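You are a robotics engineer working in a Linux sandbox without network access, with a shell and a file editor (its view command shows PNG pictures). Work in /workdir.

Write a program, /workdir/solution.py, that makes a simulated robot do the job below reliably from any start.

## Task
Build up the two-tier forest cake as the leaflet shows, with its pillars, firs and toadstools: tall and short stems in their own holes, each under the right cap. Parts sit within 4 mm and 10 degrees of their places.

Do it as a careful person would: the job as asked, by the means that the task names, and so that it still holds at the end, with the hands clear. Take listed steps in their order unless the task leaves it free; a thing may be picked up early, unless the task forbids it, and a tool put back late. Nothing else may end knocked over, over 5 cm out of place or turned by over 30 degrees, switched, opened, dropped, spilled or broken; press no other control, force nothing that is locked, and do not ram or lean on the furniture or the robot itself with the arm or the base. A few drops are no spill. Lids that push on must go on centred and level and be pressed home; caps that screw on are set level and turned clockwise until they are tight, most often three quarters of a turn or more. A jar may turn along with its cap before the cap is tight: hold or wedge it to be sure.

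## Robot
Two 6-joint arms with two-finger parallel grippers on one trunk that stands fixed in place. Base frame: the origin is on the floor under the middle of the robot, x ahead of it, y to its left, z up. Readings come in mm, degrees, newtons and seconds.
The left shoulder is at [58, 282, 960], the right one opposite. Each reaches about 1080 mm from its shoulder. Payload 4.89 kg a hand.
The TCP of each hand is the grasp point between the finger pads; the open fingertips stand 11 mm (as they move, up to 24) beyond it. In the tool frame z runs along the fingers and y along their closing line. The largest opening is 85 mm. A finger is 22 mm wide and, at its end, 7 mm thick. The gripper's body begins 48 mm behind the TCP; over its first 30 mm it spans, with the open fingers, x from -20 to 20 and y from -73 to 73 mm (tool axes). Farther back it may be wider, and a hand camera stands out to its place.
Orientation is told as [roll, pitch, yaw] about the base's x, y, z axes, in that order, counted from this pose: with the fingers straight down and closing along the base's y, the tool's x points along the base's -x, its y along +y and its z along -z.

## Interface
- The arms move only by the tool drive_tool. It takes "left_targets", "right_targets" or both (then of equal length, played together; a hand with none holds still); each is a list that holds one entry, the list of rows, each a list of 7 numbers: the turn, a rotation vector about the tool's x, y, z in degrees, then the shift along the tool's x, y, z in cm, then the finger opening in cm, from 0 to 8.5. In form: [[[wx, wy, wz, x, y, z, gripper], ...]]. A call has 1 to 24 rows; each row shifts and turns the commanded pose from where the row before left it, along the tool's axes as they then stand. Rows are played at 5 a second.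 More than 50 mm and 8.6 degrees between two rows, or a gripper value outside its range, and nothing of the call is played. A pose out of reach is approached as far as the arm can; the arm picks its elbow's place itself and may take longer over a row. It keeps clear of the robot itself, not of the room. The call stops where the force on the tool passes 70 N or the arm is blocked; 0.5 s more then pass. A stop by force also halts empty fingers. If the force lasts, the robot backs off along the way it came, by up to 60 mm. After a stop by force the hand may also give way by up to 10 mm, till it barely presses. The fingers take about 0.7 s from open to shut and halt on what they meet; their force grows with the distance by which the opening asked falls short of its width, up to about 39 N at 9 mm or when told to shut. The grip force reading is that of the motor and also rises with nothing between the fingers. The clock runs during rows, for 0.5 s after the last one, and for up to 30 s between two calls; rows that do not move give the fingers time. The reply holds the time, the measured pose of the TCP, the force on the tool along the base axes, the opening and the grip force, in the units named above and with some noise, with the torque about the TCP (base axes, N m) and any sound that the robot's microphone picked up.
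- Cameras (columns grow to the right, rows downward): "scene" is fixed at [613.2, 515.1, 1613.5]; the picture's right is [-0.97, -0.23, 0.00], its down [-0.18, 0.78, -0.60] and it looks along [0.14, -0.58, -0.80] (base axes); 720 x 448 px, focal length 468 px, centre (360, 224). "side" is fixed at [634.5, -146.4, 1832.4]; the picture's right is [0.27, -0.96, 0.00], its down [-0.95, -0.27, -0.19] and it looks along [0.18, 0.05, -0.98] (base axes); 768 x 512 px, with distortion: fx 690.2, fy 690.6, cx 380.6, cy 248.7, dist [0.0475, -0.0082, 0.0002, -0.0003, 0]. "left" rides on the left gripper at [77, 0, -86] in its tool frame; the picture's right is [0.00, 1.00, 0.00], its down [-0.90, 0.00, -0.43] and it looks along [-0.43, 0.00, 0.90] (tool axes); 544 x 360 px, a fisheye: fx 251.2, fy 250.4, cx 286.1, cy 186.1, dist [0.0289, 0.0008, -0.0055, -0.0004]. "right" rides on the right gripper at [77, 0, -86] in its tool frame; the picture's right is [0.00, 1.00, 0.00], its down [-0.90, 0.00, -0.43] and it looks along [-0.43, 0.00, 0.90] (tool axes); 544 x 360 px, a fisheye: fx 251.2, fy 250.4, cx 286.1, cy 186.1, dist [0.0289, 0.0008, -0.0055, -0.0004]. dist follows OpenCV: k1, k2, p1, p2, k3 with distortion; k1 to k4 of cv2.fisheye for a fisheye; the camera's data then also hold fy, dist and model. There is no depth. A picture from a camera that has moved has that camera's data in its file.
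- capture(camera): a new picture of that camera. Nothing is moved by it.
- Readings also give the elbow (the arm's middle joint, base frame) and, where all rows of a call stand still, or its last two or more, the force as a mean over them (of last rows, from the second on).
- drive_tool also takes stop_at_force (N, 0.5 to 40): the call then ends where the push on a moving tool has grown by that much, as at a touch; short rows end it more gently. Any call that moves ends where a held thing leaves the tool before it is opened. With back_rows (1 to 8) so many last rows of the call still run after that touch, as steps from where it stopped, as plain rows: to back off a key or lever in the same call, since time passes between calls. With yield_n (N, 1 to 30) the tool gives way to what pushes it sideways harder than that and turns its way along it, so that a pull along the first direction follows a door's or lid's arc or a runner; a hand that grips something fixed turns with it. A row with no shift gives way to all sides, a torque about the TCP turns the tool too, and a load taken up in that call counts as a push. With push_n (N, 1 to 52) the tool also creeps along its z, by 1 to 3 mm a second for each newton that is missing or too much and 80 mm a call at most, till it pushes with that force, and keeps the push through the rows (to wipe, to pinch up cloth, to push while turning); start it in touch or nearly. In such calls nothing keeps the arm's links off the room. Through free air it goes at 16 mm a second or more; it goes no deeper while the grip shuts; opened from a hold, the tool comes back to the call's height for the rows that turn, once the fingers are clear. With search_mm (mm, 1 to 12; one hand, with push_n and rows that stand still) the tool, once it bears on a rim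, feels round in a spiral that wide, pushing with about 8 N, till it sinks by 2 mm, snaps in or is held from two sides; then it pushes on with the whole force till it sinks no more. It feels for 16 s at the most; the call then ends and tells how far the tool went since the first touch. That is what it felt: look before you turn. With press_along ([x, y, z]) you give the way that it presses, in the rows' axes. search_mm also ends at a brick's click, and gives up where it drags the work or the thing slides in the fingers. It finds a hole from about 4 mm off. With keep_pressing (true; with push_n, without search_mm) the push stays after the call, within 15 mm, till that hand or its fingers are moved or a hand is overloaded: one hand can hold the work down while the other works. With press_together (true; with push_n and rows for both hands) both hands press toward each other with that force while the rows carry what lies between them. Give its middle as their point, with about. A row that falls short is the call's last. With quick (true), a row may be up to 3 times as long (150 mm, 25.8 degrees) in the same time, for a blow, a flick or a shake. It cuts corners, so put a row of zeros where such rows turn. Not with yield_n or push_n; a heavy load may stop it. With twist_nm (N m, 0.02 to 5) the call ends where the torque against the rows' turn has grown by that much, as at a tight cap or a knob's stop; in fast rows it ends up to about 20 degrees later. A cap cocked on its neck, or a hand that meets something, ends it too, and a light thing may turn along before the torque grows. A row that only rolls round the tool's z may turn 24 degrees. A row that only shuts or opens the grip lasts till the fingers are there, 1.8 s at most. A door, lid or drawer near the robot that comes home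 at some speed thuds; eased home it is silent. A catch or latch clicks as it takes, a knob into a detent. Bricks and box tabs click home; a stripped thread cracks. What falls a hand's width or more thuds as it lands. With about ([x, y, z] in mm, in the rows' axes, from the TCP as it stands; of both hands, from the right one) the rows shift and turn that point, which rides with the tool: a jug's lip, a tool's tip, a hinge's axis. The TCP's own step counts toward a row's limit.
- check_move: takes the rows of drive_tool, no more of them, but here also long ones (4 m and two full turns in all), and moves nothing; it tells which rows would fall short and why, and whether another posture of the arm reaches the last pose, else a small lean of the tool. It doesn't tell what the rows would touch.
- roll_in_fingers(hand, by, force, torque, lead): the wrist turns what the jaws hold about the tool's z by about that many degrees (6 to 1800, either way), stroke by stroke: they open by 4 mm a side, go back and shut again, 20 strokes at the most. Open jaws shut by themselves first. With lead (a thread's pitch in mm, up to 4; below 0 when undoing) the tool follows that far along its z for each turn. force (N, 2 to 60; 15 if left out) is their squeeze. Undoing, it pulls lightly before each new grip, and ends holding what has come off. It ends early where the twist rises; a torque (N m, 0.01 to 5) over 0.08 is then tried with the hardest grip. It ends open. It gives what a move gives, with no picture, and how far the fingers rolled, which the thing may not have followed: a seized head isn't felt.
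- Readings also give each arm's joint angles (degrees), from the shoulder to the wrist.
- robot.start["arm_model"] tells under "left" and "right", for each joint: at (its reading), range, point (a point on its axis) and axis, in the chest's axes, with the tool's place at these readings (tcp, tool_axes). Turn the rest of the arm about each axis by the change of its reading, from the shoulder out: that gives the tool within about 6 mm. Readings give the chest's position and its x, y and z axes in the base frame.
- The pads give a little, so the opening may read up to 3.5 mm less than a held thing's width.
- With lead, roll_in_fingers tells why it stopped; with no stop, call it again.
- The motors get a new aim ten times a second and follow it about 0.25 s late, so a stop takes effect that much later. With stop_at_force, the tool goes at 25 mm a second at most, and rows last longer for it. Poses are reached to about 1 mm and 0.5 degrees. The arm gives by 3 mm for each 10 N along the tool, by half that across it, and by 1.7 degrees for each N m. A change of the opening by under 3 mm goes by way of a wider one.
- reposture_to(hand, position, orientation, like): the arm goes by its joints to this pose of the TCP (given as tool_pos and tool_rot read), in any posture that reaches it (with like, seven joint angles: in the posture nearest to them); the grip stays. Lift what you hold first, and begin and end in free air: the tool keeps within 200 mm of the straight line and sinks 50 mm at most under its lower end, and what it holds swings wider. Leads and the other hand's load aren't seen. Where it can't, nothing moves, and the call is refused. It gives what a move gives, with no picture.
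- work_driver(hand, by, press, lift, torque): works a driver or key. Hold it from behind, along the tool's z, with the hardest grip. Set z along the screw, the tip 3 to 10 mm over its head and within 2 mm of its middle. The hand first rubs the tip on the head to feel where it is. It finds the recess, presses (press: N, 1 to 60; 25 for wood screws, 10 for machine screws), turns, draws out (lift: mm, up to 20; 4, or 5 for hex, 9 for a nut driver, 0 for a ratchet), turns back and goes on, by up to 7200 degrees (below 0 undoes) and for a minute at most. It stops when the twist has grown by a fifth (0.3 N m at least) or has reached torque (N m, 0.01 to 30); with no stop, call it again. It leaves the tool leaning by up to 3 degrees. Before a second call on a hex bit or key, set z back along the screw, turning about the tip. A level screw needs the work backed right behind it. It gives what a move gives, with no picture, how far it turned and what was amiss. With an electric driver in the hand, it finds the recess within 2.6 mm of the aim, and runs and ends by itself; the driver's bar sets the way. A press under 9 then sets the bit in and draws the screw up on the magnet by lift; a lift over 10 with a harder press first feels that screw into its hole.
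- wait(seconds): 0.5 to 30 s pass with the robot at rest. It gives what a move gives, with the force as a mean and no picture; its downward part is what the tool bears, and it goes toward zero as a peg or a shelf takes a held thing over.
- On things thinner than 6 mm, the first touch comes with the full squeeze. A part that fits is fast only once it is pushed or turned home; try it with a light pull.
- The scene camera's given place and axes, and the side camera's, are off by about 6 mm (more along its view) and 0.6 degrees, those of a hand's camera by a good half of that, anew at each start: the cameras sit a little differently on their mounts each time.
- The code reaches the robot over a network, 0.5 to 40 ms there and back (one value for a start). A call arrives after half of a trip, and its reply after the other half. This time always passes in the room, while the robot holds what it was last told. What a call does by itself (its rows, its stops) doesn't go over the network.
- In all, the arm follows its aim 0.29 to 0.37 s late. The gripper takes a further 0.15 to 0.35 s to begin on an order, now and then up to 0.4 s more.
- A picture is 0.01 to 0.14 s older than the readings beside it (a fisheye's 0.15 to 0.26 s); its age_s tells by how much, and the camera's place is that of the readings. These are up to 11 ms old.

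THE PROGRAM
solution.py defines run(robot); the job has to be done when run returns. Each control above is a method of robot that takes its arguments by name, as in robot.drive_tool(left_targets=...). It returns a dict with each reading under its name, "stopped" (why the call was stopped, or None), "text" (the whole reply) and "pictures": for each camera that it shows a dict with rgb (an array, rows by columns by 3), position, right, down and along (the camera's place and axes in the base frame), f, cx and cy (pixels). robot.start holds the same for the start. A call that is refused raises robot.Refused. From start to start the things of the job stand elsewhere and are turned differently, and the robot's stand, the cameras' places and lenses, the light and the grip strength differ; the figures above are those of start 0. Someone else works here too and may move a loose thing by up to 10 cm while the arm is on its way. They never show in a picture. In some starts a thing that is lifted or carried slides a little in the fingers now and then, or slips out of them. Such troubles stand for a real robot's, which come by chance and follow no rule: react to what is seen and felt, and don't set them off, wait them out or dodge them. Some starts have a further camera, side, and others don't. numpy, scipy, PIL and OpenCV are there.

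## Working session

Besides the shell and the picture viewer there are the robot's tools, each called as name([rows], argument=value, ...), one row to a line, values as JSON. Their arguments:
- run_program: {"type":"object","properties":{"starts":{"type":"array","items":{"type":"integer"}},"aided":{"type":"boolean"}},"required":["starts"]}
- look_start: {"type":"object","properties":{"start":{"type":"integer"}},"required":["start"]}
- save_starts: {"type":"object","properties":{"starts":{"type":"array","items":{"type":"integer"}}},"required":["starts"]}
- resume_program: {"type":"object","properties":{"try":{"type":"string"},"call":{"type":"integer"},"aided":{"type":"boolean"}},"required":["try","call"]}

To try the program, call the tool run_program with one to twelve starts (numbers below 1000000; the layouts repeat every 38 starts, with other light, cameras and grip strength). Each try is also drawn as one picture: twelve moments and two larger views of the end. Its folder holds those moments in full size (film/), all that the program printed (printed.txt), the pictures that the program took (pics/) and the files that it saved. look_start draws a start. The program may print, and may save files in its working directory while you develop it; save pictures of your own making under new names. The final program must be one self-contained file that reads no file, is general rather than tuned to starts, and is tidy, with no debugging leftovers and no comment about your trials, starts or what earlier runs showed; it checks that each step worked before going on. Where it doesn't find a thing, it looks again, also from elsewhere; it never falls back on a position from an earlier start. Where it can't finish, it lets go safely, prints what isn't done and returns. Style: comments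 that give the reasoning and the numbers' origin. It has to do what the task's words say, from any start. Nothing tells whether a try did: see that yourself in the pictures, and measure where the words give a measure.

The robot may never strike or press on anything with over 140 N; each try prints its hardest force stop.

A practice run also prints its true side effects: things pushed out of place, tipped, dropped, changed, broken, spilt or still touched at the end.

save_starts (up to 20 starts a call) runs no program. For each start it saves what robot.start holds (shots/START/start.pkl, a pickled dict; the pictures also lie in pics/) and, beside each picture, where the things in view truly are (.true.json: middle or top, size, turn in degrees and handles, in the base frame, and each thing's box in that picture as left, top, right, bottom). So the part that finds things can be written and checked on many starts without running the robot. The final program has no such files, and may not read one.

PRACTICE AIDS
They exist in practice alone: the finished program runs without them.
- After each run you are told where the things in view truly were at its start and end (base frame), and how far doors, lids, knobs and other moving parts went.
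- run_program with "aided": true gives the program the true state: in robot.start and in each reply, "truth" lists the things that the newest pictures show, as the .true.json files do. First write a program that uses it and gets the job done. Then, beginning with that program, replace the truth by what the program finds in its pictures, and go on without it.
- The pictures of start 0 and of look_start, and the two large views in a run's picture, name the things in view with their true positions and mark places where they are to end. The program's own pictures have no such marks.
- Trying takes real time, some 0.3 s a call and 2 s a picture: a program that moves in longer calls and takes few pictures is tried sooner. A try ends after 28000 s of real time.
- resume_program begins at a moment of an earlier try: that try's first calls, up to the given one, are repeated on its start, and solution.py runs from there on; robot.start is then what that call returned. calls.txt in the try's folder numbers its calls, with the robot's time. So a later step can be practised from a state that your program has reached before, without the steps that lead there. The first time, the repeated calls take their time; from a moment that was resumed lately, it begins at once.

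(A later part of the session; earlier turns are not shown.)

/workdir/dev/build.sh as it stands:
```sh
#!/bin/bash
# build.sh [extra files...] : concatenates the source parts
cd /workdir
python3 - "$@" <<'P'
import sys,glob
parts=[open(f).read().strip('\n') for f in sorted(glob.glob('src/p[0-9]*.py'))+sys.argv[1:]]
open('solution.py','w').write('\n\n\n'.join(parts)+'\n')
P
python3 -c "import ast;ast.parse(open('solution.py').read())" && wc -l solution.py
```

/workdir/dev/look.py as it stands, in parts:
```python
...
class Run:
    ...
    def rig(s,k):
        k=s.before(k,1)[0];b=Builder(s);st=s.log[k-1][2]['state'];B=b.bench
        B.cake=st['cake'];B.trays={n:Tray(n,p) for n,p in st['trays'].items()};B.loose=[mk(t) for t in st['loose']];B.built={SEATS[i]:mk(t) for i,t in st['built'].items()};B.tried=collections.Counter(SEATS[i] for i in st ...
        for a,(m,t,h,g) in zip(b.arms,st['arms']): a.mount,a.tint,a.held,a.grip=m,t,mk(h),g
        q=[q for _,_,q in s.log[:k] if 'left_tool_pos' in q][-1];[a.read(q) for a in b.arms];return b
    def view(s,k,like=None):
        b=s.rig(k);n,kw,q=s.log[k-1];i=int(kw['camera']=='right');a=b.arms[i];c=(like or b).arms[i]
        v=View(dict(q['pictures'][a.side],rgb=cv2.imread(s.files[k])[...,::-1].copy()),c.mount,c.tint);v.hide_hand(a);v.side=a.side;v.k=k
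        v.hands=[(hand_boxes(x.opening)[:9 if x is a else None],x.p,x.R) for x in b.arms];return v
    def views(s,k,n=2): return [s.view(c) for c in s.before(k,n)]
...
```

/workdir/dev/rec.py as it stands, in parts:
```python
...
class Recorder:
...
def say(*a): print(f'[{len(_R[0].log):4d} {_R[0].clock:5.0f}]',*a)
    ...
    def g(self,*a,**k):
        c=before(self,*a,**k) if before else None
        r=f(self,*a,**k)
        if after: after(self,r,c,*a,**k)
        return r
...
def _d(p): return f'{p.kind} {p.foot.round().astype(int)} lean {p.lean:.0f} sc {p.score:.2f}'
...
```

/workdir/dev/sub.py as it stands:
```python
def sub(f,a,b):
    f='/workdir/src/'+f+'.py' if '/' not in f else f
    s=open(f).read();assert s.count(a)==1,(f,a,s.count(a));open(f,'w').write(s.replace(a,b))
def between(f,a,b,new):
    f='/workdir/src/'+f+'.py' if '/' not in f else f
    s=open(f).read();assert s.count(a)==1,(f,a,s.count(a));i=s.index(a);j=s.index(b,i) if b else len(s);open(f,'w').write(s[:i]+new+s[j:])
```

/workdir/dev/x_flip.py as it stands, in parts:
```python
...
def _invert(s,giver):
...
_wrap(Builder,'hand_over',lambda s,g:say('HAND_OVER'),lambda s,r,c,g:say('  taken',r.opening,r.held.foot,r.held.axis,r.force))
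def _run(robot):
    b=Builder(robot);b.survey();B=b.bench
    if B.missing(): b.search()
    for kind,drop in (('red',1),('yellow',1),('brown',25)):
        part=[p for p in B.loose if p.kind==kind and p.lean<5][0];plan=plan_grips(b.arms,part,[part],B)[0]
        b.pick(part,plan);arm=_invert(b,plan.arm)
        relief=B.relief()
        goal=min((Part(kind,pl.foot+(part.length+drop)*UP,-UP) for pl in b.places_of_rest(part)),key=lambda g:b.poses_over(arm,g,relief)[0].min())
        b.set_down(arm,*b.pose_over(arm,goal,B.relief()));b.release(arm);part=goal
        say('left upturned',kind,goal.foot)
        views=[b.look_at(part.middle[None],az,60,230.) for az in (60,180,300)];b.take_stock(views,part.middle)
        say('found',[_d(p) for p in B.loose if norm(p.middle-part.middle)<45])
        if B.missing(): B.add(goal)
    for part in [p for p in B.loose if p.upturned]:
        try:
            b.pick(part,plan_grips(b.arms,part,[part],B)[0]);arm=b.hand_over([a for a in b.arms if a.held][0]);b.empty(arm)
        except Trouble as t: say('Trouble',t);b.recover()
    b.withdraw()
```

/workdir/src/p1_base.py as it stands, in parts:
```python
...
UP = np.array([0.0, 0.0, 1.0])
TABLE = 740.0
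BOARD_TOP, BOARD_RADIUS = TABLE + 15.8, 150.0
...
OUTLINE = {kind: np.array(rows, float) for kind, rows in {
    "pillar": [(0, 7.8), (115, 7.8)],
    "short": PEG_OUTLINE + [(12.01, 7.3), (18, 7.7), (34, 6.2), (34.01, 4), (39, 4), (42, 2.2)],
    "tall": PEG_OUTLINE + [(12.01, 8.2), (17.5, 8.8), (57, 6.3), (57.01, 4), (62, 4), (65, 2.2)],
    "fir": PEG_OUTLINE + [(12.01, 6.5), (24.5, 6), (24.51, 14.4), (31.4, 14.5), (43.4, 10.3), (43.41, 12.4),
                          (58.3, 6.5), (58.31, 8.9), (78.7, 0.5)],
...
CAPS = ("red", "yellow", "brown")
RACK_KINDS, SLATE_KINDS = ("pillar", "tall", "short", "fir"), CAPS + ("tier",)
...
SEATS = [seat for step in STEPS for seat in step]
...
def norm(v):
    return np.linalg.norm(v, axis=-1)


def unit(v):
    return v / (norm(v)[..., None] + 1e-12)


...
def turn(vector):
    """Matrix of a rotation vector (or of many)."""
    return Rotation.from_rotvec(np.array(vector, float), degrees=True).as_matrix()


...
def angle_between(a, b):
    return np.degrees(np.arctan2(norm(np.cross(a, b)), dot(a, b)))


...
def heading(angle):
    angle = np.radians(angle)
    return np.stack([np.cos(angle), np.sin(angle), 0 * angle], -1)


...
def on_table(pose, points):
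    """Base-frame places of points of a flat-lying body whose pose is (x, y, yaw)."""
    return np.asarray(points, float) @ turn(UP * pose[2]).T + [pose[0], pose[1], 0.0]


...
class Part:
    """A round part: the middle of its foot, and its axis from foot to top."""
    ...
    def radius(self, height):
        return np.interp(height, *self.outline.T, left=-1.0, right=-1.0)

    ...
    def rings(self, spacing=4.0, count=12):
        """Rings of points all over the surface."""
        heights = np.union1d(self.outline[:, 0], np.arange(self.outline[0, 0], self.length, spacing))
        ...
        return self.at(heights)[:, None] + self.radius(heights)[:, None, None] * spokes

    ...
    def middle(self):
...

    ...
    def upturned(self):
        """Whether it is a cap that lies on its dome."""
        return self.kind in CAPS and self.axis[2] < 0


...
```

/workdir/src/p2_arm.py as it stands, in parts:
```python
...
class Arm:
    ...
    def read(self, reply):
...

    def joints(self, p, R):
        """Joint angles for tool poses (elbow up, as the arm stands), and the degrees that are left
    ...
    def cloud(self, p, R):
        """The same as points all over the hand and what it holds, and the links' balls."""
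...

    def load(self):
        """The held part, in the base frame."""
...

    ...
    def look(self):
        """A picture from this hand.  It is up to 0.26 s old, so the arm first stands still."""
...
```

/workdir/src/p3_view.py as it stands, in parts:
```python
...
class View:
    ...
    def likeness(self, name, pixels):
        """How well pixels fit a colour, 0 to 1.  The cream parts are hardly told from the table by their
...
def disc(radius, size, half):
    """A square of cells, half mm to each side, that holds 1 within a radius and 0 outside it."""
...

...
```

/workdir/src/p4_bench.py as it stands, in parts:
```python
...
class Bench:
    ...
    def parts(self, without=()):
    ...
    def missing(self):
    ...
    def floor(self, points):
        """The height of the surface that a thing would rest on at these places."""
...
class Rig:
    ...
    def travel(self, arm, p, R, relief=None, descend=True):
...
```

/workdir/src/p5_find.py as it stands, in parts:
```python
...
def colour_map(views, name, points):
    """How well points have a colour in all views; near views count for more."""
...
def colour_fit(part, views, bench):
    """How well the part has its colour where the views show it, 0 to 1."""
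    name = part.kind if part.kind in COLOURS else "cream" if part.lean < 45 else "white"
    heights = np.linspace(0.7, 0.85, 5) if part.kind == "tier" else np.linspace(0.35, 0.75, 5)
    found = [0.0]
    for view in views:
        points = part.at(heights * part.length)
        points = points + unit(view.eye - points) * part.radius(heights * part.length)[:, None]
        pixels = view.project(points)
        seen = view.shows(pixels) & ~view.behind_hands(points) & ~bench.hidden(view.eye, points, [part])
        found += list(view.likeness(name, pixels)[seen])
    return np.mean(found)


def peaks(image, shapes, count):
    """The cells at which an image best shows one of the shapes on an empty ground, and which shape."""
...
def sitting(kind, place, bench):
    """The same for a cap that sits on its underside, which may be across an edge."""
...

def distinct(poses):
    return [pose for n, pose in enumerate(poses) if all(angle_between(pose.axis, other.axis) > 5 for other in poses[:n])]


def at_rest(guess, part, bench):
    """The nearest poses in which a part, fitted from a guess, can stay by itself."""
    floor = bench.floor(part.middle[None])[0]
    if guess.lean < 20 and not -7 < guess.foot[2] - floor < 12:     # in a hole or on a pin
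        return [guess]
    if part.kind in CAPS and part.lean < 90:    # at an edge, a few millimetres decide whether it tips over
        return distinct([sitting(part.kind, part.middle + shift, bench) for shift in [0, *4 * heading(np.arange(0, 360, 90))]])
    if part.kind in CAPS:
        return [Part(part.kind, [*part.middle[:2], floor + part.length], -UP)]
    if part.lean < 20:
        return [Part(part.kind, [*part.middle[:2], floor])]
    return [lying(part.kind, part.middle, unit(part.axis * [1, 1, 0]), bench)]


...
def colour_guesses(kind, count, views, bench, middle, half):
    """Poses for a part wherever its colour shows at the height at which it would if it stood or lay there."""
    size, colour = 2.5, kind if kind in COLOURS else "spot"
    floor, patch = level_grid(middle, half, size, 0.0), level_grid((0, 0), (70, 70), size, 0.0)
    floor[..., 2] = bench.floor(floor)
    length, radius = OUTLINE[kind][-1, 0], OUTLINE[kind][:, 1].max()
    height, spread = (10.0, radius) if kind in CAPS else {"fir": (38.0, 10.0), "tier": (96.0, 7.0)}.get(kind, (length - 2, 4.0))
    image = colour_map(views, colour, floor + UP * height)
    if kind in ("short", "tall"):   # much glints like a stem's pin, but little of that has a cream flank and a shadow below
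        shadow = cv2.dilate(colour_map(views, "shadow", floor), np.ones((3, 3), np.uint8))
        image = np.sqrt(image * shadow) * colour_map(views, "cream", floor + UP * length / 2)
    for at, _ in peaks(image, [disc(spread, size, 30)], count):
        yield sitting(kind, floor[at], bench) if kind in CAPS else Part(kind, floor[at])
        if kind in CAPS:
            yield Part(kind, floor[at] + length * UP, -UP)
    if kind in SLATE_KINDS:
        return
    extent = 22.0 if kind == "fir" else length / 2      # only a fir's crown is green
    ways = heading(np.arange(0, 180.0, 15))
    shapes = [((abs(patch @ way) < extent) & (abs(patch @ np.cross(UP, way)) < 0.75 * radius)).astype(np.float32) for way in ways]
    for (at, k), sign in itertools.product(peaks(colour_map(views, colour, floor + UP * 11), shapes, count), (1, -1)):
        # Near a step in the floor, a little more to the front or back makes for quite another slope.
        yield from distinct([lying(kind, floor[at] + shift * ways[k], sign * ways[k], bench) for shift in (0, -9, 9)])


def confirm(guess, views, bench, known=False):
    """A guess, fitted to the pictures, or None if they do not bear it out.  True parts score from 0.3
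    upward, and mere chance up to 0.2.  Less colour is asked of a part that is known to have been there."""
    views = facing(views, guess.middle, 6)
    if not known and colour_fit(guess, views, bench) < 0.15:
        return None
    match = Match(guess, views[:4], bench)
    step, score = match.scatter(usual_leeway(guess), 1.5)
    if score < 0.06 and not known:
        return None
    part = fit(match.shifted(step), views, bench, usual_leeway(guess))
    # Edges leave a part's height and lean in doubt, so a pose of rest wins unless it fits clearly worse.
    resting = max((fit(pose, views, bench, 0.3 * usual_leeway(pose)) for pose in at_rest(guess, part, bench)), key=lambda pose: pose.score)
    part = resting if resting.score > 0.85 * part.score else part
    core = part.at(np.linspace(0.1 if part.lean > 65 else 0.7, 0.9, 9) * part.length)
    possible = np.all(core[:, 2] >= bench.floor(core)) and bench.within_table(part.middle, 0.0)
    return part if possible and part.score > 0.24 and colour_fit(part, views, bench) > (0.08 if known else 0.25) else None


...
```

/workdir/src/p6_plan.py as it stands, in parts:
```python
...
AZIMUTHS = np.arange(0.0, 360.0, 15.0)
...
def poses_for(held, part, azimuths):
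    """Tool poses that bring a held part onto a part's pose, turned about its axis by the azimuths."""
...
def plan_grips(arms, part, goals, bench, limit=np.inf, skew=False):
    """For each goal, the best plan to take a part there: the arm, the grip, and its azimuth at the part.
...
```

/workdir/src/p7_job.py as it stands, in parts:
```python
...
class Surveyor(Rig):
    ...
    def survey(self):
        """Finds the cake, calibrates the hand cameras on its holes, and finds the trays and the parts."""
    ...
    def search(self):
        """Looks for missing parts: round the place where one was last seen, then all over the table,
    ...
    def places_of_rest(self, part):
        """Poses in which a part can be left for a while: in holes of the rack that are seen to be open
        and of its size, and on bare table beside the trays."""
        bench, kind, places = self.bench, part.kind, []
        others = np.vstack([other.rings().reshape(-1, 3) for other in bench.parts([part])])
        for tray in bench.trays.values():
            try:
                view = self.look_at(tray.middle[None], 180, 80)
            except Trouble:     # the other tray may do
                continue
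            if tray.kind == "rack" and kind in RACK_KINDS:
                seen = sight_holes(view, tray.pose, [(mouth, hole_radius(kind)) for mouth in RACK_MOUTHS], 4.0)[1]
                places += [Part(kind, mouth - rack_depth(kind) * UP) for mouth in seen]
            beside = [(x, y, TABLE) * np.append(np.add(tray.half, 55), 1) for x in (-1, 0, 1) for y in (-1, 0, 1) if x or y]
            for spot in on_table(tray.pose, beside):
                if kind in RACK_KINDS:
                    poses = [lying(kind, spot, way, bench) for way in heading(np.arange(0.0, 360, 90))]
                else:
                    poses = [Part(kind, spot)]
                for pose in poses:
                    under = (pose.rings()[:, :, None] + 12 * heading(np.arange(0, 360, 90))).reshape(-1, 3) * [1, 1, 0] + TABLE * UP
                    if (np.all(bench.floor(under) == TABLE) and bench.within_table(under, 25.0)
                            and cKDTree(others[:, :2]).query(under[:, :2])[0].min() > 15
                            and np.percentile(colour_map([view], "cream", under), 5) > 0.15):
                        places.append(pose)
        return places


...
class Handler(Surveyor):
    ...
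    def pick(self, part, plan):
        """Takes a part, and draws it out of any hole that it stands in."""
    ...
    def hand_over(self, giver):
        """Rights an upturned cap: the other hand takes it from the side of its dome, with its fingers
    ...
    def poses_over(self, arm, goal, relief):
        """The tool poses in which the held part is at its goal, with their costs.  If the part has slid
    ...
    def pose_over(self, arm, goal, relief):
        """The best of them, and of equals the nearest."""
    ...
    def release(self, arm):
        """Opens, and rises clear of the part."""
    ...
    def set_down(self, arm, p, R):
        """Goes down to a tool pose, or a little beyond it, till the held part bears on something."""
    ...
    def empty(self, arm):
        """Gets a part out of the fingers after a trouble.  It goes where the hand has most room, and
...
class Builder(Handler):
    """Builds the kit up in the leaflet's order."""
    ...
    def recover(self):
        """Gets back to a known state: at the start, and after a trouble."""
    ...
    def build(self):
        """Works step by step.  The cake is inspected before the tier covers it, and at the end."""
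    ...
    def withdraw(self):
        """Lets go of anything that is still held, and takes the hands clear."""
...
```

```bash
cd /workdir && cat > dev/e.py <<'E'
exec(open('/workdir/dev/sub.py').read())
sub('p1_base',"return self.kind in CAPS and self.axis[2] < 0","return self.kind in CAPS and self.lean > 115")
sub('p5_find','''def distinct(poses):''','''def toppled(kind, place, axis):
    """The pose of a cap that lies on its flank or its dome, at a place on the floor."""
    part = Part(kind, place - OUTLINE[kind][-1, 0] / 2 * axis, axis)
    return Part(kind, part.foot + (place[2] - part.rings()[..., 2].min()) * UP, axis)


def distinct(poses):''')
sub('p5_find','''    if part.kind in CAPS and part.lean < 90:    # at an edge''','''    if part.kind in CAPS and part.lean < 65:    # at an edge''')
sub('p5_find','''        return [Part(part.kind, [*part.middle[:2], floor + part.length], -UP)]''','''        return [toppled(part.kind, np.append(part.middle[:2], floor), part.axis)]''')
sub('p5_find','''    for at, _ in peaks(image, [disc(spread, size, 30)], count):
        yield sitting(kind, floor[at], bench) if kind in CAPS else Part(kind, floor[at])
        if kind in CAPS:
            yield Part(kind, floor[at] + length * UP, -UP)
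    if kind in SLATE_KINDS:
''','''    places = [floor[at] for at, _ in peaks(image, [disc(spread, size, 30)], count)]
    yield from (sitting(kind, place, bench) if kind in CAPS else Part(kind, place) for place in places)
    if kind in CAPS and bench.last_seen is not None:    # a cap that has fallen may lie any way up; its underside is white
        undersides = [floor[at] for at, _ in peaks(colour_map(views, "white", floor + UP * length), [disc(radius, size, 30)], count)]
        for leans, spots in (((90, 125), places), ((150,), undersides)):
            for lean, spot, way in itertools.product(leans, spots, heading(np.arange(0, 360, 45))):
                yield toppled(kind, spot, turn(lean * way) @ UP)
        yield from (toppled(kind, spot, -UP) for spot in undersides)
    if kind in SLATE_KINDS:
''')
sub('p5_find','''        points = points + unit(view.eye - points) * part.radius(heights * part.length)[:, None]
''','''        points = points + unit(view.eye - points) * part.radius(heights * part.length)[:, None]
        underside = part.kind in CAPS and angle_between(part.foot - view.eye, part.axis) < 60
        if underside:
            points = part.foot + 0.7 * (part.rings(count=5)[0] - part.foot)
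''')
sub('p5_find','''view.likeness(name, pixels)[seen])
    return np.mean(found)''','''view.likeness("white" if underside else name, pixels)[seen])
    return np.mean(found)''')
E
python3 dev/e.py; dev/build.sh dev/rec.py dev/x_flip.py; cat > dev/t4.py <<'E'
exec(open('/workdir/dev/look.py').read())
import time
for d,foot in (('023_start162',[684,-175,761]),('023_start217',[937,373,761])):
    r=Run(d);vs=r.views(len(r.log),3);B=r.rig(len(r.log)).bench;B.last_seen=np.array(foot,float)
    t=time.time()
    G=list(colour_guesses('red',7,vs,B,B.last_seen,(200,200)))
    F=[confirm(g,vs,B) for g in G if not any(map(g.overlaps,B.parts()))]
    print(len(G),time.time()-t)
    for p in sorted(filter(None,F),key=lambda p:-p.score): print(p.foot.round(),round(p.lean),round(p.score,2),round(colour_fit(p,vs,B),2))
E
python3 dev/t4.py
```

```text
2239 solution.py
80 3.3248636722564697
[ 684. -175.  761.] 180 0.64 0.86
[ 684. -175.  761.] 179 0.63 0.86
[ 684. -175.  761.] 176 0.63 0.86
[ 685. -175.  761.] 171 0.59 0.86
[ 683. -175.  761.] 172 0.58 0.85
[ 684. -174.  762.] 171 0.58 0.85
[ 686. -172.  762.] 161 0.55 0.84
[ 681. -175.  762.] 164 0.55 0.84
[ 682. -171.  762.] 147 0.52 0.56
63 2.684072494506836
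[937. 378. 761.] 179 0.66 0.87
[937. 378. 761.] 173 0.6 0.87
[937. 377. 761.] 172 0.59 0.87
[936. 378. 762.] 171 0.59 0.87
[937. 377. 761.] 172 0.59 0.87
[933. 378. 762.] 163 0.56 0.86
[938. 380. 762.] 161 0.55 0.86
[933. 377. 762.] 162 0.54 0.86
[937. 378. 762.] 169 0.54 0.87
[854. 368. 762.] 143 0.27 0.45
[800. 372. 762.] 145 0.27 0.59
[804. 369. 762.] 157 0.26 0.6
[1059.  254.  762.] 149 0.25 0.65
[1058.  251.  762.] 142 0.25 0.44
```

```bash
cd /workdir && cat > dev/e.py <<'E'
exec(open('/workdir/dev/sub.py').read())
sub('p5_find','''    return part if possible and part.score > 0.24 and colour_fit''','''    least = 0.36 if part.kind in CAPS and part.lean > 45 and not known else 0.24    # so many guesses give chance more room
    return part if possible and part.score > least and colour_fit''')
between('/workdir/dev/x_flip.py','def _run(robot):',None,'''def _run(robot):
    b=Builder(robot);b.survey();B=b.bench
    if B.missing(): b.search()
    for kind,lean,drop in (('red',180,1),('yellow',180,8),('brown',90,6)):
      try:
        part=[p for p in B.loose if p.kind==kind and p.lean<5][0];plan=plan_grips(b.arms,part,[part],B)[0]
        places=b.places_of_rest(part)
        b.pick(part,plan);arm=_invert(b,plan.arm) if lean==180 else plan.arm
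        relief=B.relief()
        goal=min((toppled(kind,pl.foot+(drop+(lean==90)*25)*UP,turn(lean*way)@UP) for pl in places for way in heading(np.arange(0,360,45 if lean==90 else 360))),key=lambda g:b.poses_over(arm,g,relief)[0].min())
        b.set_down(arm,*b.pose_over(arm,goal,B.relief()));b.release(arm);part=goal
        say('left toppled',kind,goal.foot)
        b.search()
        say('found',[_d(p) for p in B.loose if norm(p.middle-part.middle)<100])
      except (Trouble,Stuck) as t: say('Trouble',t);b.recover()
    for part in [p for p in B.loose if p.upturned]:
        try:
            b.pick(part,plan_grips(b.arms,part,[part],B)[0]);arm=b.hand_over([a for a in b.arms if a.held][0]);b.empty(arm)
        except Trouble as t: say('Trouble',t);b.recover()
    b.withdraw()
''')
E
python3 dev/e.py; dev/build.sh dev/rec.py dev/x_flip.py
```

```text
2242 solution.py
```

run_program(starts=[162,217,205], aided=true)

```text
start 162: the program ran to its end; ended at 572 s after 337 calls; force stops 0; side effects: none; picture: runs/024_start162/film.png
truly, at the start (base frame, mm): forest cake middle [813.0, 15.0, 780.0], turned -90.0 degrees; cake pillar middle [898.0, 380.0, 801.0], turned -90.0 degrees; cake pillar middle [898.0, 330.0, 801.0], turned -90.0 degrees; cake pillar middle [898.0, 280.0, 801.0], turned -90.0 degrees; cake pillar middle [898.0, 230.0, 801.0], turned -90.0 degrees; small cake tier middle [974.0, -254.0, 791.0], turned 76.0 degrees; tall toadstool stem middle [798.0, 330.0, 788.0], turned -90.0 degrees; red toadstool cap middle [839.0, -261.0, 758.0], turned -90.0 degrees; short toadstool stem middle [695.0, 377.0, 747.0], turned 105.0 degrees; yellow toadstool cap middle [771.0, -326.0, 759.0], turned -90.0 degrees; short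 toadstool stem middle [729.0, 190.0, 761.0], turned -94.0 degrees; brown toadstool cap middle [839.0, -389.0, 758.0], turned -90.0 degrees; tall toadstool stem middle [798.0, 230.0, 788.0], turned -90.0 degrees; yellow toadstool cap middle [665.0, -272.0, 751.0], turned -68.0 degrees; short toadstool stem middle [693.0, 280.0, 747.0], turned -94.0 degrees; brown toadstool cap middle [746.0, -270.0, 758.0], turned 48.0 degrees
truly, at the end (base frame, mm): forest cake middle [813.0, 15.0, 780.0], turned -90.0 degrees; cake pillar middle [898.0, 380.0, 801.0], turned -90.0 degrees; cake pillar middle [898.0, 330.0, 801.0], turned -90.0 degrees; cake pillar middle [898.0, 280.0, 801.0], turned -90.0 degrees; cake pillar middle [898.0, 230.0, 801.0], turned -90.0 degrees; small cake tier middle [974.0, -254.0, 791.0], turned 76.0 degrees; tall toadstool stem middle [798.0, 330.0, 788.0], turned -90.0 degrees; red toadstool cap middle [682.0, -176.0, 750.0], turned 39.0 degrees; short toadstool stem middle [695.0, 377.0, 747.0], turned 105.0 degrees; yellow toadstool cap middle [684.0, -324.0, 751.0], turned -82.0 degrees; short toadstool stem middle [729.0, 190.0, 761.0], turned -94.0 degrees; brown toadstool cap middle [839.0, -388.0, 758.0], turned -90.0 degrees; tall toadstool stem middle [798.0, 230.0, 788.0], turned -90.0 degrees; yellow toadstool cap middle [665.0, -272.0, 751.0], turned -68.0 degrees; short toadstool stem middle [693.0, 280.0, 747.0], turned -94.0 degrees; brown toadstool cap middle [746.0, -270.0, 758.0], turned 48.0 degrees

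start 217: the program ran to its end; ended at 504 s after 288 calls; force stops 0; side effects: fc cap is still touched; picture: runs/024_start217/film.png
truly, at the start (base frame, mm): forest cake middle [854.0, -38.0, 780.0], turned -92.0 degrees; cake pillar middle [844.0, 309.0, 801.0], turned -101.0 degrees; cake pillar middle [835.0, 259.0, 801.0], turned -101.0 degrees; cake pillar middle [826.0, 210.0, 801.0], turned -101.0 degrees; cake pillar middle [816.0, 161.0, 801.0], turned -101.0 degrees; small cake tier middle [930.0, -294.0, 791.0], turned -70.0 degrees; tall toadstool stem middle [737.0, 278.0, 788.0], turned -101.0 degrees; red toadstool cap middle [737.0, -295.0, 758.0], turned -74.0 degrees; short toadstool stem middle [739.0, 422.0, 761.0], turned 39.0 degrees; yellow toadstool cap middle [688.0, -375.0, 759.0], turned -74.0 degrees; short toadstool stem middle [669.0, 189.0, 777.0], turned -101.0 degrees; brown toadstool cap middle [771.0, -418.0, 758.0], turned -74.0 degrees; tall toadstool stem middle [718.0, 180.0, 788.0], turned -101.0 degrees; yellow toadstool cap middle [706.0, -437.0, 759.0], turned -74.0 degrees; short toadstool stem middle [678.0, 238.0, 777.0], turned -101.0 degrees; brown toadstool cap middle [671.0, -314.0, 758.0], turned -74.0 degrees
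truly, at the end (base frame, mm): forest cake middle [854.0, -38.0, 780.0], turned -92.0 degrees; cake pillar middle [844.0, 309.0, 801.0], turned -101.0 degrees; cake pillar middle [835.0, 259.0, 801.0], turned -101.0 degrees; cake pillar middle [826.0, 210.0, 801.0], turned -101.0 degrees; cake pillar middle [816.0, 161.0, 801.0], turned -101.0 degrees; small cake tier middle [930.0, -294.0, 791.0], turned -70.0 degrees; tall toadstool stem middle [737.0, 278.0, 788.0], turned -101.0 degrees; red toadstool cap middle [737.0, -295.0, 758.0], turned -74.0 degrees; short toadstool stem middle [739.0, 422.0, 761.0], turned 39.0 degrees; yellow toadstool cap middle [784.0, 401.0, 751.0], turned -151.0 degrees; short toadstool stem middle [669.0, 189.0, 777.0], turned -101.0 degrees; brown toadstool cap middle [771.0, -420.0, 758.0], turned -75.0 degrees; tall toadstool stem middle [718.0, 180.0, 788.0], turned -101.0 degrees; yellow toadstool cap middle [706.0, -437.0, 759.0], turned -74.0 degrees; short toadstool stem middle [678.0, 238.0, 777.0], turned -101.0 degrees; brown toadstool cap middle [671.0, -314.0, 758.0], turned -74.0 degrees

start 205: the program ran to its end; ended at 418 s after 240 calls; force stops 0; side effects: none; picture: runs/024_start205/film.png
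truly, at the start (base frame, mm): forest cake middle [814.0, 20.0, 780.0], turned 8.0 degrees; cake pillar middle [911.0, 381.0, 801.0], turned -89.0 degrees; cake pillar middle [912.0, 331.0, 801.0], turned -89.0 degrees; cake pillar middle [912.0, 281.0, 801.0], turned -89.0 degrees; cake pillar middle [913.0, 231.0, 801.0], turned -89.0 degrees; small cake tier middle [870.0, -247.0, 791.0], turned -76.0 degrees; tall toadstool stem middle [812.0, 330.0, 788.0], turned -89.0 degrees; red toadstool cap middle [742.0, -254.0, 758.0], turned -99.0 degrees; short toadstool stem middle [708.0, 400.0, 761.0], turned -102.0 degrees; yellow toadstool cap middle [665.0, -307.0, 759.0], turned -99.0 degrees; short toadstool stem middle [763.0, 229.0, 777.0], turned -89.0 degrees; brown toadstool cap middle [722.0, -380.0, 758.0], turned -99.0 degrees; tall toadstool stem middle [813.0, 230.0, 788.0], turned -89.0 degrees; yellow toadstool cap middle [655.0, -370.0, 759.0], turned -99.0 degrees; short toadstool stem middle [708.0, 265.0, 747.0], turned -88.0 degrees; brown toadstool cap middle [637.0, -232.0, 756.0], turned -106.0 degrees
truly, at the end (base frame, mm): forest cake middle [814.0, 20.0, 780.0], turned 8.0 degrees; cake pillar middle [911.0, 381.0, 801.0], turned -89.0 degrees; cake pillar middle [912.0, 331.0, 801.0], turned -89.0 degrees; cake pillar middle [912.0, 281.0, 801.0], turned -89.0 degrees; cake pillar middle [913.0, 231.0, 801.0], turned -89.0 degrees; small cake tier middle [870.0, -247.0, 791.0], turned -76.0 degrees; tall toadstool stem middle [812.0, 330.0, 788.0], turned -89.0 degrees; red toadstool cap middle [721.0, -163.0, 750.0], turned 156.0 degrees; short toadstool stem middle [708.0, 400.0, 761.0], turned -102.0 degrees; yellow toadstool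 cap middle [705.0, -269.0, 759.0], turned -104.0 degrees; short toadstool stem middle [763.0, 229.0, 777.0], turned -89.0 degrees; brown toadstool cap middle [723.0, -380.0, 758.0], turned -102.0 degrees; tall toadstool stem middle [813.0, 230.0, 788.0], turned -89.0 degrees; yellow toadstool cap middle [655.0, -370.0, 759.0], turned -99.0 degrees; short toadstool stem middle [708.0, 265.0, 747.0], turned -88.0 degrees; brown toadstool cap middle [637.0, -232.0, 756.0], turned -106.0 degrees
```

```bash
cd /workdir; for s in 162 217 205; do echo == $s; grep -v '^$' runs/024_start$s/printed.txt | cut -c1-200 | tail -n +3 | head -70; done
```

```text
== 162
[  72   133] PICK red [ 838 -262  748] lean 0 sc 0.52 r tilt 0@8 (-4,7) cost 9
[  87   152]   got d [ 0.1 -0.4  0.3] sc 0.00 open 41.9
[  97   168]   gauge d [-1.5 -0.4  0.7] ang 0.4 sc 0.63 sight 1.7 eye [-26 187  -5]
[ 102   174] meet None
[ 103   176] width 42.1 [-0.6  0.7  0.6]
[ 110   192] left toppled red [ 684.3 -176.1  761.7]
[ 110   192] SEARCH
[ 122   213] stock cake [813.   14.1 269.8] built 0 loose 20 missing {}
[ 122   213] found ['yellow [ 664 -273  740] lean 0 sc 0.81', 'red [ 682 -176  761] lean 180 sc 0.66']
[ 130   231] PICK yellow [ 770 -327  748] lean 0 sc 0.84 r tilt 0@8 (-4,7) cost 9
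[ 145   249]   got d [0.3 0.7 0.5] sc 0.00 open 30.9
[ 155   265]   gauge d [-0.6 -0.3  1.3] ang 0.4 sc 0.64 sight 1.6 eye [ -9 191  10]
[ 160   271] meet None
[ 161   273] width 30.5 [-2.  -0.1 -0.9]
[ 168   291] left toppled yellow [668.  460.1 770. ]
[ 168   291] SEARCH
[ 178   304] stock cake [813.   14.1 269.8] built 0 loose 20 missing {}
[ 178   304] found ['short [716 379 749] lean 95 sc 0.38', 'yellow [668 463 762] lean 178 sc 0.71']
[ 185   320] PICK brown [ 839 -390  748] lean 0 sc 0.73 r tilt 0@8 (4,7) cost 9
[ 200   338]   got d [0.3 0.1 0.3] sc 0.00 open 34.9
[ 201   339] Trouble there is no room for the hand at the brown's place
[ 204   346] EMPTY
[ 214   368] PUT_DOWN
[ 225   383]   left d [-0.5  1.2 -0.2] lean 0.6 sc 0.72 LOOSE
[ 225   383] PICK red [ 682 -176  761] lean 180 sc 0.66 r tilt 180@6 (0,11) cost 5
[ 241   403]   got d [0.2 0.3 0.5] sc 0.00 open 40.9
[ 242   404] HAND_OVER
[ 251   422]   gauge d [-0.7  0.2  0. ] ang 0.1 sc 0.57 sight 1.4 eye [  0 200  29]
[ 259   435]   taken 41.6 [ 0.9  0.2 22. ] [-0. -0. -1.] [ 0.1 -1.  -0.2]
[ 259   435] EMPTY
[ 271   465] PUT_DOWN
[ 280   479]   left d [-0.8  0.6 -0.1] lean 0.2 sc 0.53 LOOSE
[ 280   479] PICK yellow [668 463 762] lean 178 sc 0.71 l tilt 180@6 (0,11) cost 5
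[ 296   500]   got d [-0.4  1.2  0.4] sc 0.00 open 29.3
[ 297   501] HAND_OVER
[ 305   515]   gauge d [ 2.1  0.4 -1.6] ang 0.7 sc 0.62 sight 1.1 eye [  -3 -200   23]
[ 313   527]   taken 29.8 [-0.5 -1.3 21.2] [ 0.  0. -1.] [-0.4 -0.4 -0.1]
[ 313   527] EMPTY
[ 324   549] PUT_DOWN
[ 335   568]   left d [-1.8  1.4 -0.1] lean 0.1 sc 0.79 LOOSE
calls 337 pics 63 cpu 36 MB 292
== 217
[  72   130] PICK red [ 753 -357  748] lean 0 sc 0.52 r tilt 0@8 (0,7) cost 9
[  87   150]   got d [-0.4 -0.4 -0. ] sc 0.00 open 42.1
[  96   166]   gauge d [-0.8  0.4  1.5] ang 0.8 sc 0.63 sight 1.7 eye [-64 115 129]
[ 101   172] meet None
[ 102   174] width 41.9 [-0.5  0.   0.4]
[ 109   192] left toppled red [937.  372.7 761.7]
[ 109   192] SEARCH
[ 120   211] stock cake [852.8 -37.7 268.3] built 0 loose 20 missing {}
[ 120   211] found ['fir [869 409 740] lean 0 sc 0.58', 'red [936 374 761] lean 179 sc 0.63']
[ 127   225] PICK yellow [ 688 -375  749] lean 0 sc 0.81 r tilt 0@6 (4,7) cost 8
[ 142   245]   got d [-0.1 -0.4  0.4] sc 0.00 open 30.9
[ 151   259]   gauge d [-0.6  0.2  1.1] ang 0.3 sc 0.70 sight 1.5 eye [-63 118 129]
[ 156   265] meet None
[ 157   267] width 30.7 [0.3 0.1 0.1]
[ 164   284] left toppled yellow [784.7 401.4 770. ]
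[ 164   284] SEARCH
[ 174   298] stock cake [852.8 -37.7 268.3] built 0 loose 20 missing {}
[ 174   298] found ['short [739 423 740] lean 0 sc 0.44', 'fir [868 409 740] lean 0 sc 0.58', 'yellow [784 402 762] lean 177 sc 0.69']
[ 181   318] PICK brown [ 771 -419  748] lean 0 sc 0.77 r tilt 0@8 (-4,7) cost 9
[ 196   336]   got d [ 0.1 -0.2  0.2] sc 0.00 open 33.3
[ 197   337] Trouble there is no room for the hand at the brown's place
[ 200   343] EMPTY
[ 210   365] PUT_DOWN
[ 221   381]   left d [-0.  -1.5 -0. ] lean 0.9 sc 0.84 LOOSE
[ 221   381] PICK red [936 375 761] lean 177 sc 0.63 l tilt 180@6 (0,11) cost 6
[ 238   405]   got d [ 0.3 -1.2  0.3] sc 0.00 open 41.9
[ 239   406] HAND_OVER
[ 248   422]   gauge d [-1.4  0.3 -0.9] ang 0.7 sc 0.60 sight 1.4 eye [ -90 -181   -6]
[ 256   433]   taken 41.9 [-1.8  0.9 22.3] [-0. -0. -1.] [0.4 0.4 0.2]
[ 256   433] EMPTY
[ 268   459] PUT_DOWN
Trouble: there is no room for the hand at the red's place
[ 271   467] Trouble the right arm finds no way to [935. 373. 776.]
[ 274   473] EMPTY
[ 285   497] PUT_DOWN
Trouble: there is no room for the hand at the red's place
Traceback (most recent call last):
  File "solution.py", line 1980, in empty
    self.put_down(arm, min(places, key=lambda place: self.poses_over(arm, place, relief)[0].min() + place.lean / 5))
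    ~~~~~~~~~~~~~^^^^^^^^^^^^^^^^^^^^^^^^^^^^^^^^^^^^^^^^^^^^^^^^^^^^^^^^^^^^^^^^^^^^^^^^^^^^^^^^^^^^^^^^^^^^^^^^^^^
  File "solution.py", line 2187, in g
    r=f(self,*a,**k)
  File "solution.py", line 1970, in put_down
    self.set_down(arm, *self.pose_over(arm, place, self.bench.relief()))
                        ~~~~~~~~~~~~~~^^^^^^^^^^^^^^^^^^^^^^^^^^^^^^^^^
  File "solution.py", line 1874, in pose_over
    raise Trouble(f"there is no room for the hand at the {goal.kind}'s place")
<run_path>.Trouble: there is no room for the hand at the red's place
During handling of the above exception, another exception occurred:
Traceback (most recent call last):
  File "solution.py", line 2240, in _run
    b.pick(part,plan_grips(b.arms,part,[part],B)[0]);arm=b.hand_over([a for a in b.arms if a.held][0]);b.empty(arm)
                                                                                                       ~~~~~~~^^^^^
  File "solution.py", line 2187, in g
    r=f(self,*a,**k)
  File "solution.py", line 1984, in empty
    self.set_down(arm, *arm.taken)
    ~~~~~~~~~~~~~^^^^^^^^^^^^^^^^^
  File "solution.py", line 1955, in set_down
    self.travel(arm, p + HOVER * UP, R, descend=False)
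    ~~~~~~~~~~~^^^^^^^^^^^^^^^^^^^^^^^^^^^^^^^^^^^^^^^
  File "solution.py", line 983, in travel
    self.drive(arm, p, R, relief or self.bench.relief(), descend)
    ~~~~~~~~~~^^^^^^^^^^^^^^^^^^^^^^^^^^^^^^^^^^^^^^^^^^^^^^^^^^^
  File "solution.py", line 954, in drive
    raise Trouble(f"the {arm.side} arm finds no way to {p.round()}")
<run_path>.Trouble: the right arm finds no way to [935. 373. 776.]
During handling of the above exception, another exception occurred:
Traceback (most recent call last):
  File "solution.py", line 1980, in empty
== 205
[  72   133] PICK red [ 742 -254  748] lean 1 sc 0.50 r tilt 0@8 (-4,7) cost 9
[  85   151]   got d [-0.2 -0.2  0.2] sc 0.00 open 41.6
[  95   168]   gauge d [ 0.9  0.1 -0.2] ang 0.6 sc 0.52 sight 1.6 eye [ 13 157  94]
[ 100   175] meet None
[ 101   177] width 41.2 [ 1.   0.2 -0.2]
[ 108   194] left toppled red [679.8 458.2 761.7]
[ 108   194] SEARCH
[ 118   207] stock cake [814.   19.3   7.8] built 0 loose 20 missing {}
[ 118   207] found ['short [707 399 740] lean 0 sc 0.48', 'red [678 458 761] lean 180 sc 0.66']
[ 125   223] PICK yellow [ 665 -307  748] lean 0 sc 0.78 r tilt 0@8 (4,7) cost 9
[ 132   232] Trouble a yellow is no longer where it was
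[ 144   253] PICK brown [ 722 -381  748] lean 0 sc 0.77 r tilt 0@8 (4,7) cost 9
[ 158   270]   got d [0.9 0.4 0.1] sc 0.00 open 34.6
[ 159   271] Trouble there is no room for the hand at the brown's place
[ 162   277] EMPTY
[ 172   299] PUT_DOWN
[ 183   316]   left d [0.2 0.5 0. ] lean 0.5 sc 0.81 LOOSE
[ 183   316] PICK red [678 458 761] lean 180 sc 0.66 l tilt 180@6 (0,11) cost 5
[ 200   340]   got d [0.7 0.9 0.2] sc 0.00 open 41.1
[ 201   341] HAND_OVER
[ 209   356]   gauge d [ 0.2  0.3 -0.4] ang 1.1 sc 0.53 sight 1.4 eye [  10 -188   60]
[ 216   367]   taken 40.9 [-0.2 -0.2 21.3] [ 0.  0. -1.] [-0.2  0.5  0.8]
[ 216   367] EMPTY
[ 227   392] PUT_DOWN
[ 238   413]   left d [-0.4  0.1  0. ] lean 0.4 sc 0.60 LOOSE
calls 240 pics 51 cpu 30 MB 293
```

```bash
cd /workdir && cat > dev/e.py <<'E'
exec(open('/workdir/dev/sub.py').read())
sub('p7_job','''and of its size, and on bare table beside the trays."""''','''and of its size, and on bare table beside the trays and in front of the cake."""''')
sub('p7_job','''            for spot in on_table(tray.pose, beside):
''','''            in_front = self.spot(0, 0, TABLE) + (BOARD_RADIUS + 55) * heading(np.sign(tray.pose[1] - bench.cake[1]) * 145)
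            for spot in np.vstack([on_table(tray.pose, beside), in_front]):
''')
between('/workdir/dev/x_flip.py','def _run(robot):',None,'''def _run(robot):
    b=Builder(robot);b.survey();B=b.bench
    if B.missing(): b.search()
    for kind,lean in (('yellow',100),('brown',75),('yellow',80)):
      try:
        part=[p for p in B.loose if p.kind==kind and p.lean<5][0];plan=plan_grips(b.arms,part,[part],B)[0]
        places=b.places_of_rest(part)
        b.pick(part,plan);arm=plan.arm
        relief=B.relief();C=[]
        for pl in places:
            for way in heading(np.arange(0,360,30)):
                g=toppled(kind,pl.foot,turn(lean*way)@UP);p,R=poses_for(arm.held,g,AZIMUTHS)
                lift=relief.lift(*arm.cloud(p,R));p=p+lift[:,None]*UP
                c=np.where(arm.joints(p,R)[1]>12,lift,1e4)+100*abs(R[:,2,1])-min(pl.foot[0],720);k=c.argmin();C.append((c[k],p[k],R[k],lift[k]))
        c,p,R,lift=min(C,key=lambda t:t[0])
        b.travel(arm,p,R);part=arm.load();b.release(arm)
        say('dropped',kind,part.foot,round(lift))
        b.search()
        say('found',[_d(p) for p in B.loose if p.kind==kind])
      except (Trouble,Stuck) as t: say('Trouble',t);b.recover()
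    try: b.build()
    except Stuck as t: say('Stopped',t)
    b.withdraw();say('left',[s.kind for s in SEATS if s not in B.built])
''')
E
python3 dev/e.py; dev/build.sh dev/rec.py dev/x_flip.py; cat dev/brief.sh dev/log.sh
```

```text
2246 solution.py
#!/bin/bash
# brief.sh 018 : the unusual lines of each run of a batch
for d in /workdir/runs/$1_*; do [ -f $d/printed.txt ] || continue; echo "== ${d##*start} L$(( ${d##*start} % 38 )) $(grep -v '^$' $d/printed.txt | tail -2 | tr '\n' ' ')"
grep -E "TWICE|Trouble|MISS|LOOSE|SEARCH|DETOUR|PUT_DOWN|EMPTY|DRAW|REGAIN|Stopped|Traceback|Error| ! |cost [3-9][0-9]|stock.*\('" $d/printed.txt | cut -c1-${2:-130} | head -${3:-14}; done
#!/bin/bash
# short log: only what is unusual
grep -v '^$' /workdir/runs/$1/printed.txt | awk '
/PICK/{pick=$0;shown=0;next}
/  got |  gauge |  lower |  left /{buf=buf "\n" $0; if($0~/  left /&&$0!~/LOOSE/){n=split(buf,a,"\n"); if(n>5||full){print pick buf} buf="";pick=""} ; next}
{if(pick!=""||buf!=""){print pick buf;pick="";buf=""} print}' full=$2 | sed 's/  */ /g' | cut -c1-${3:-150}
```

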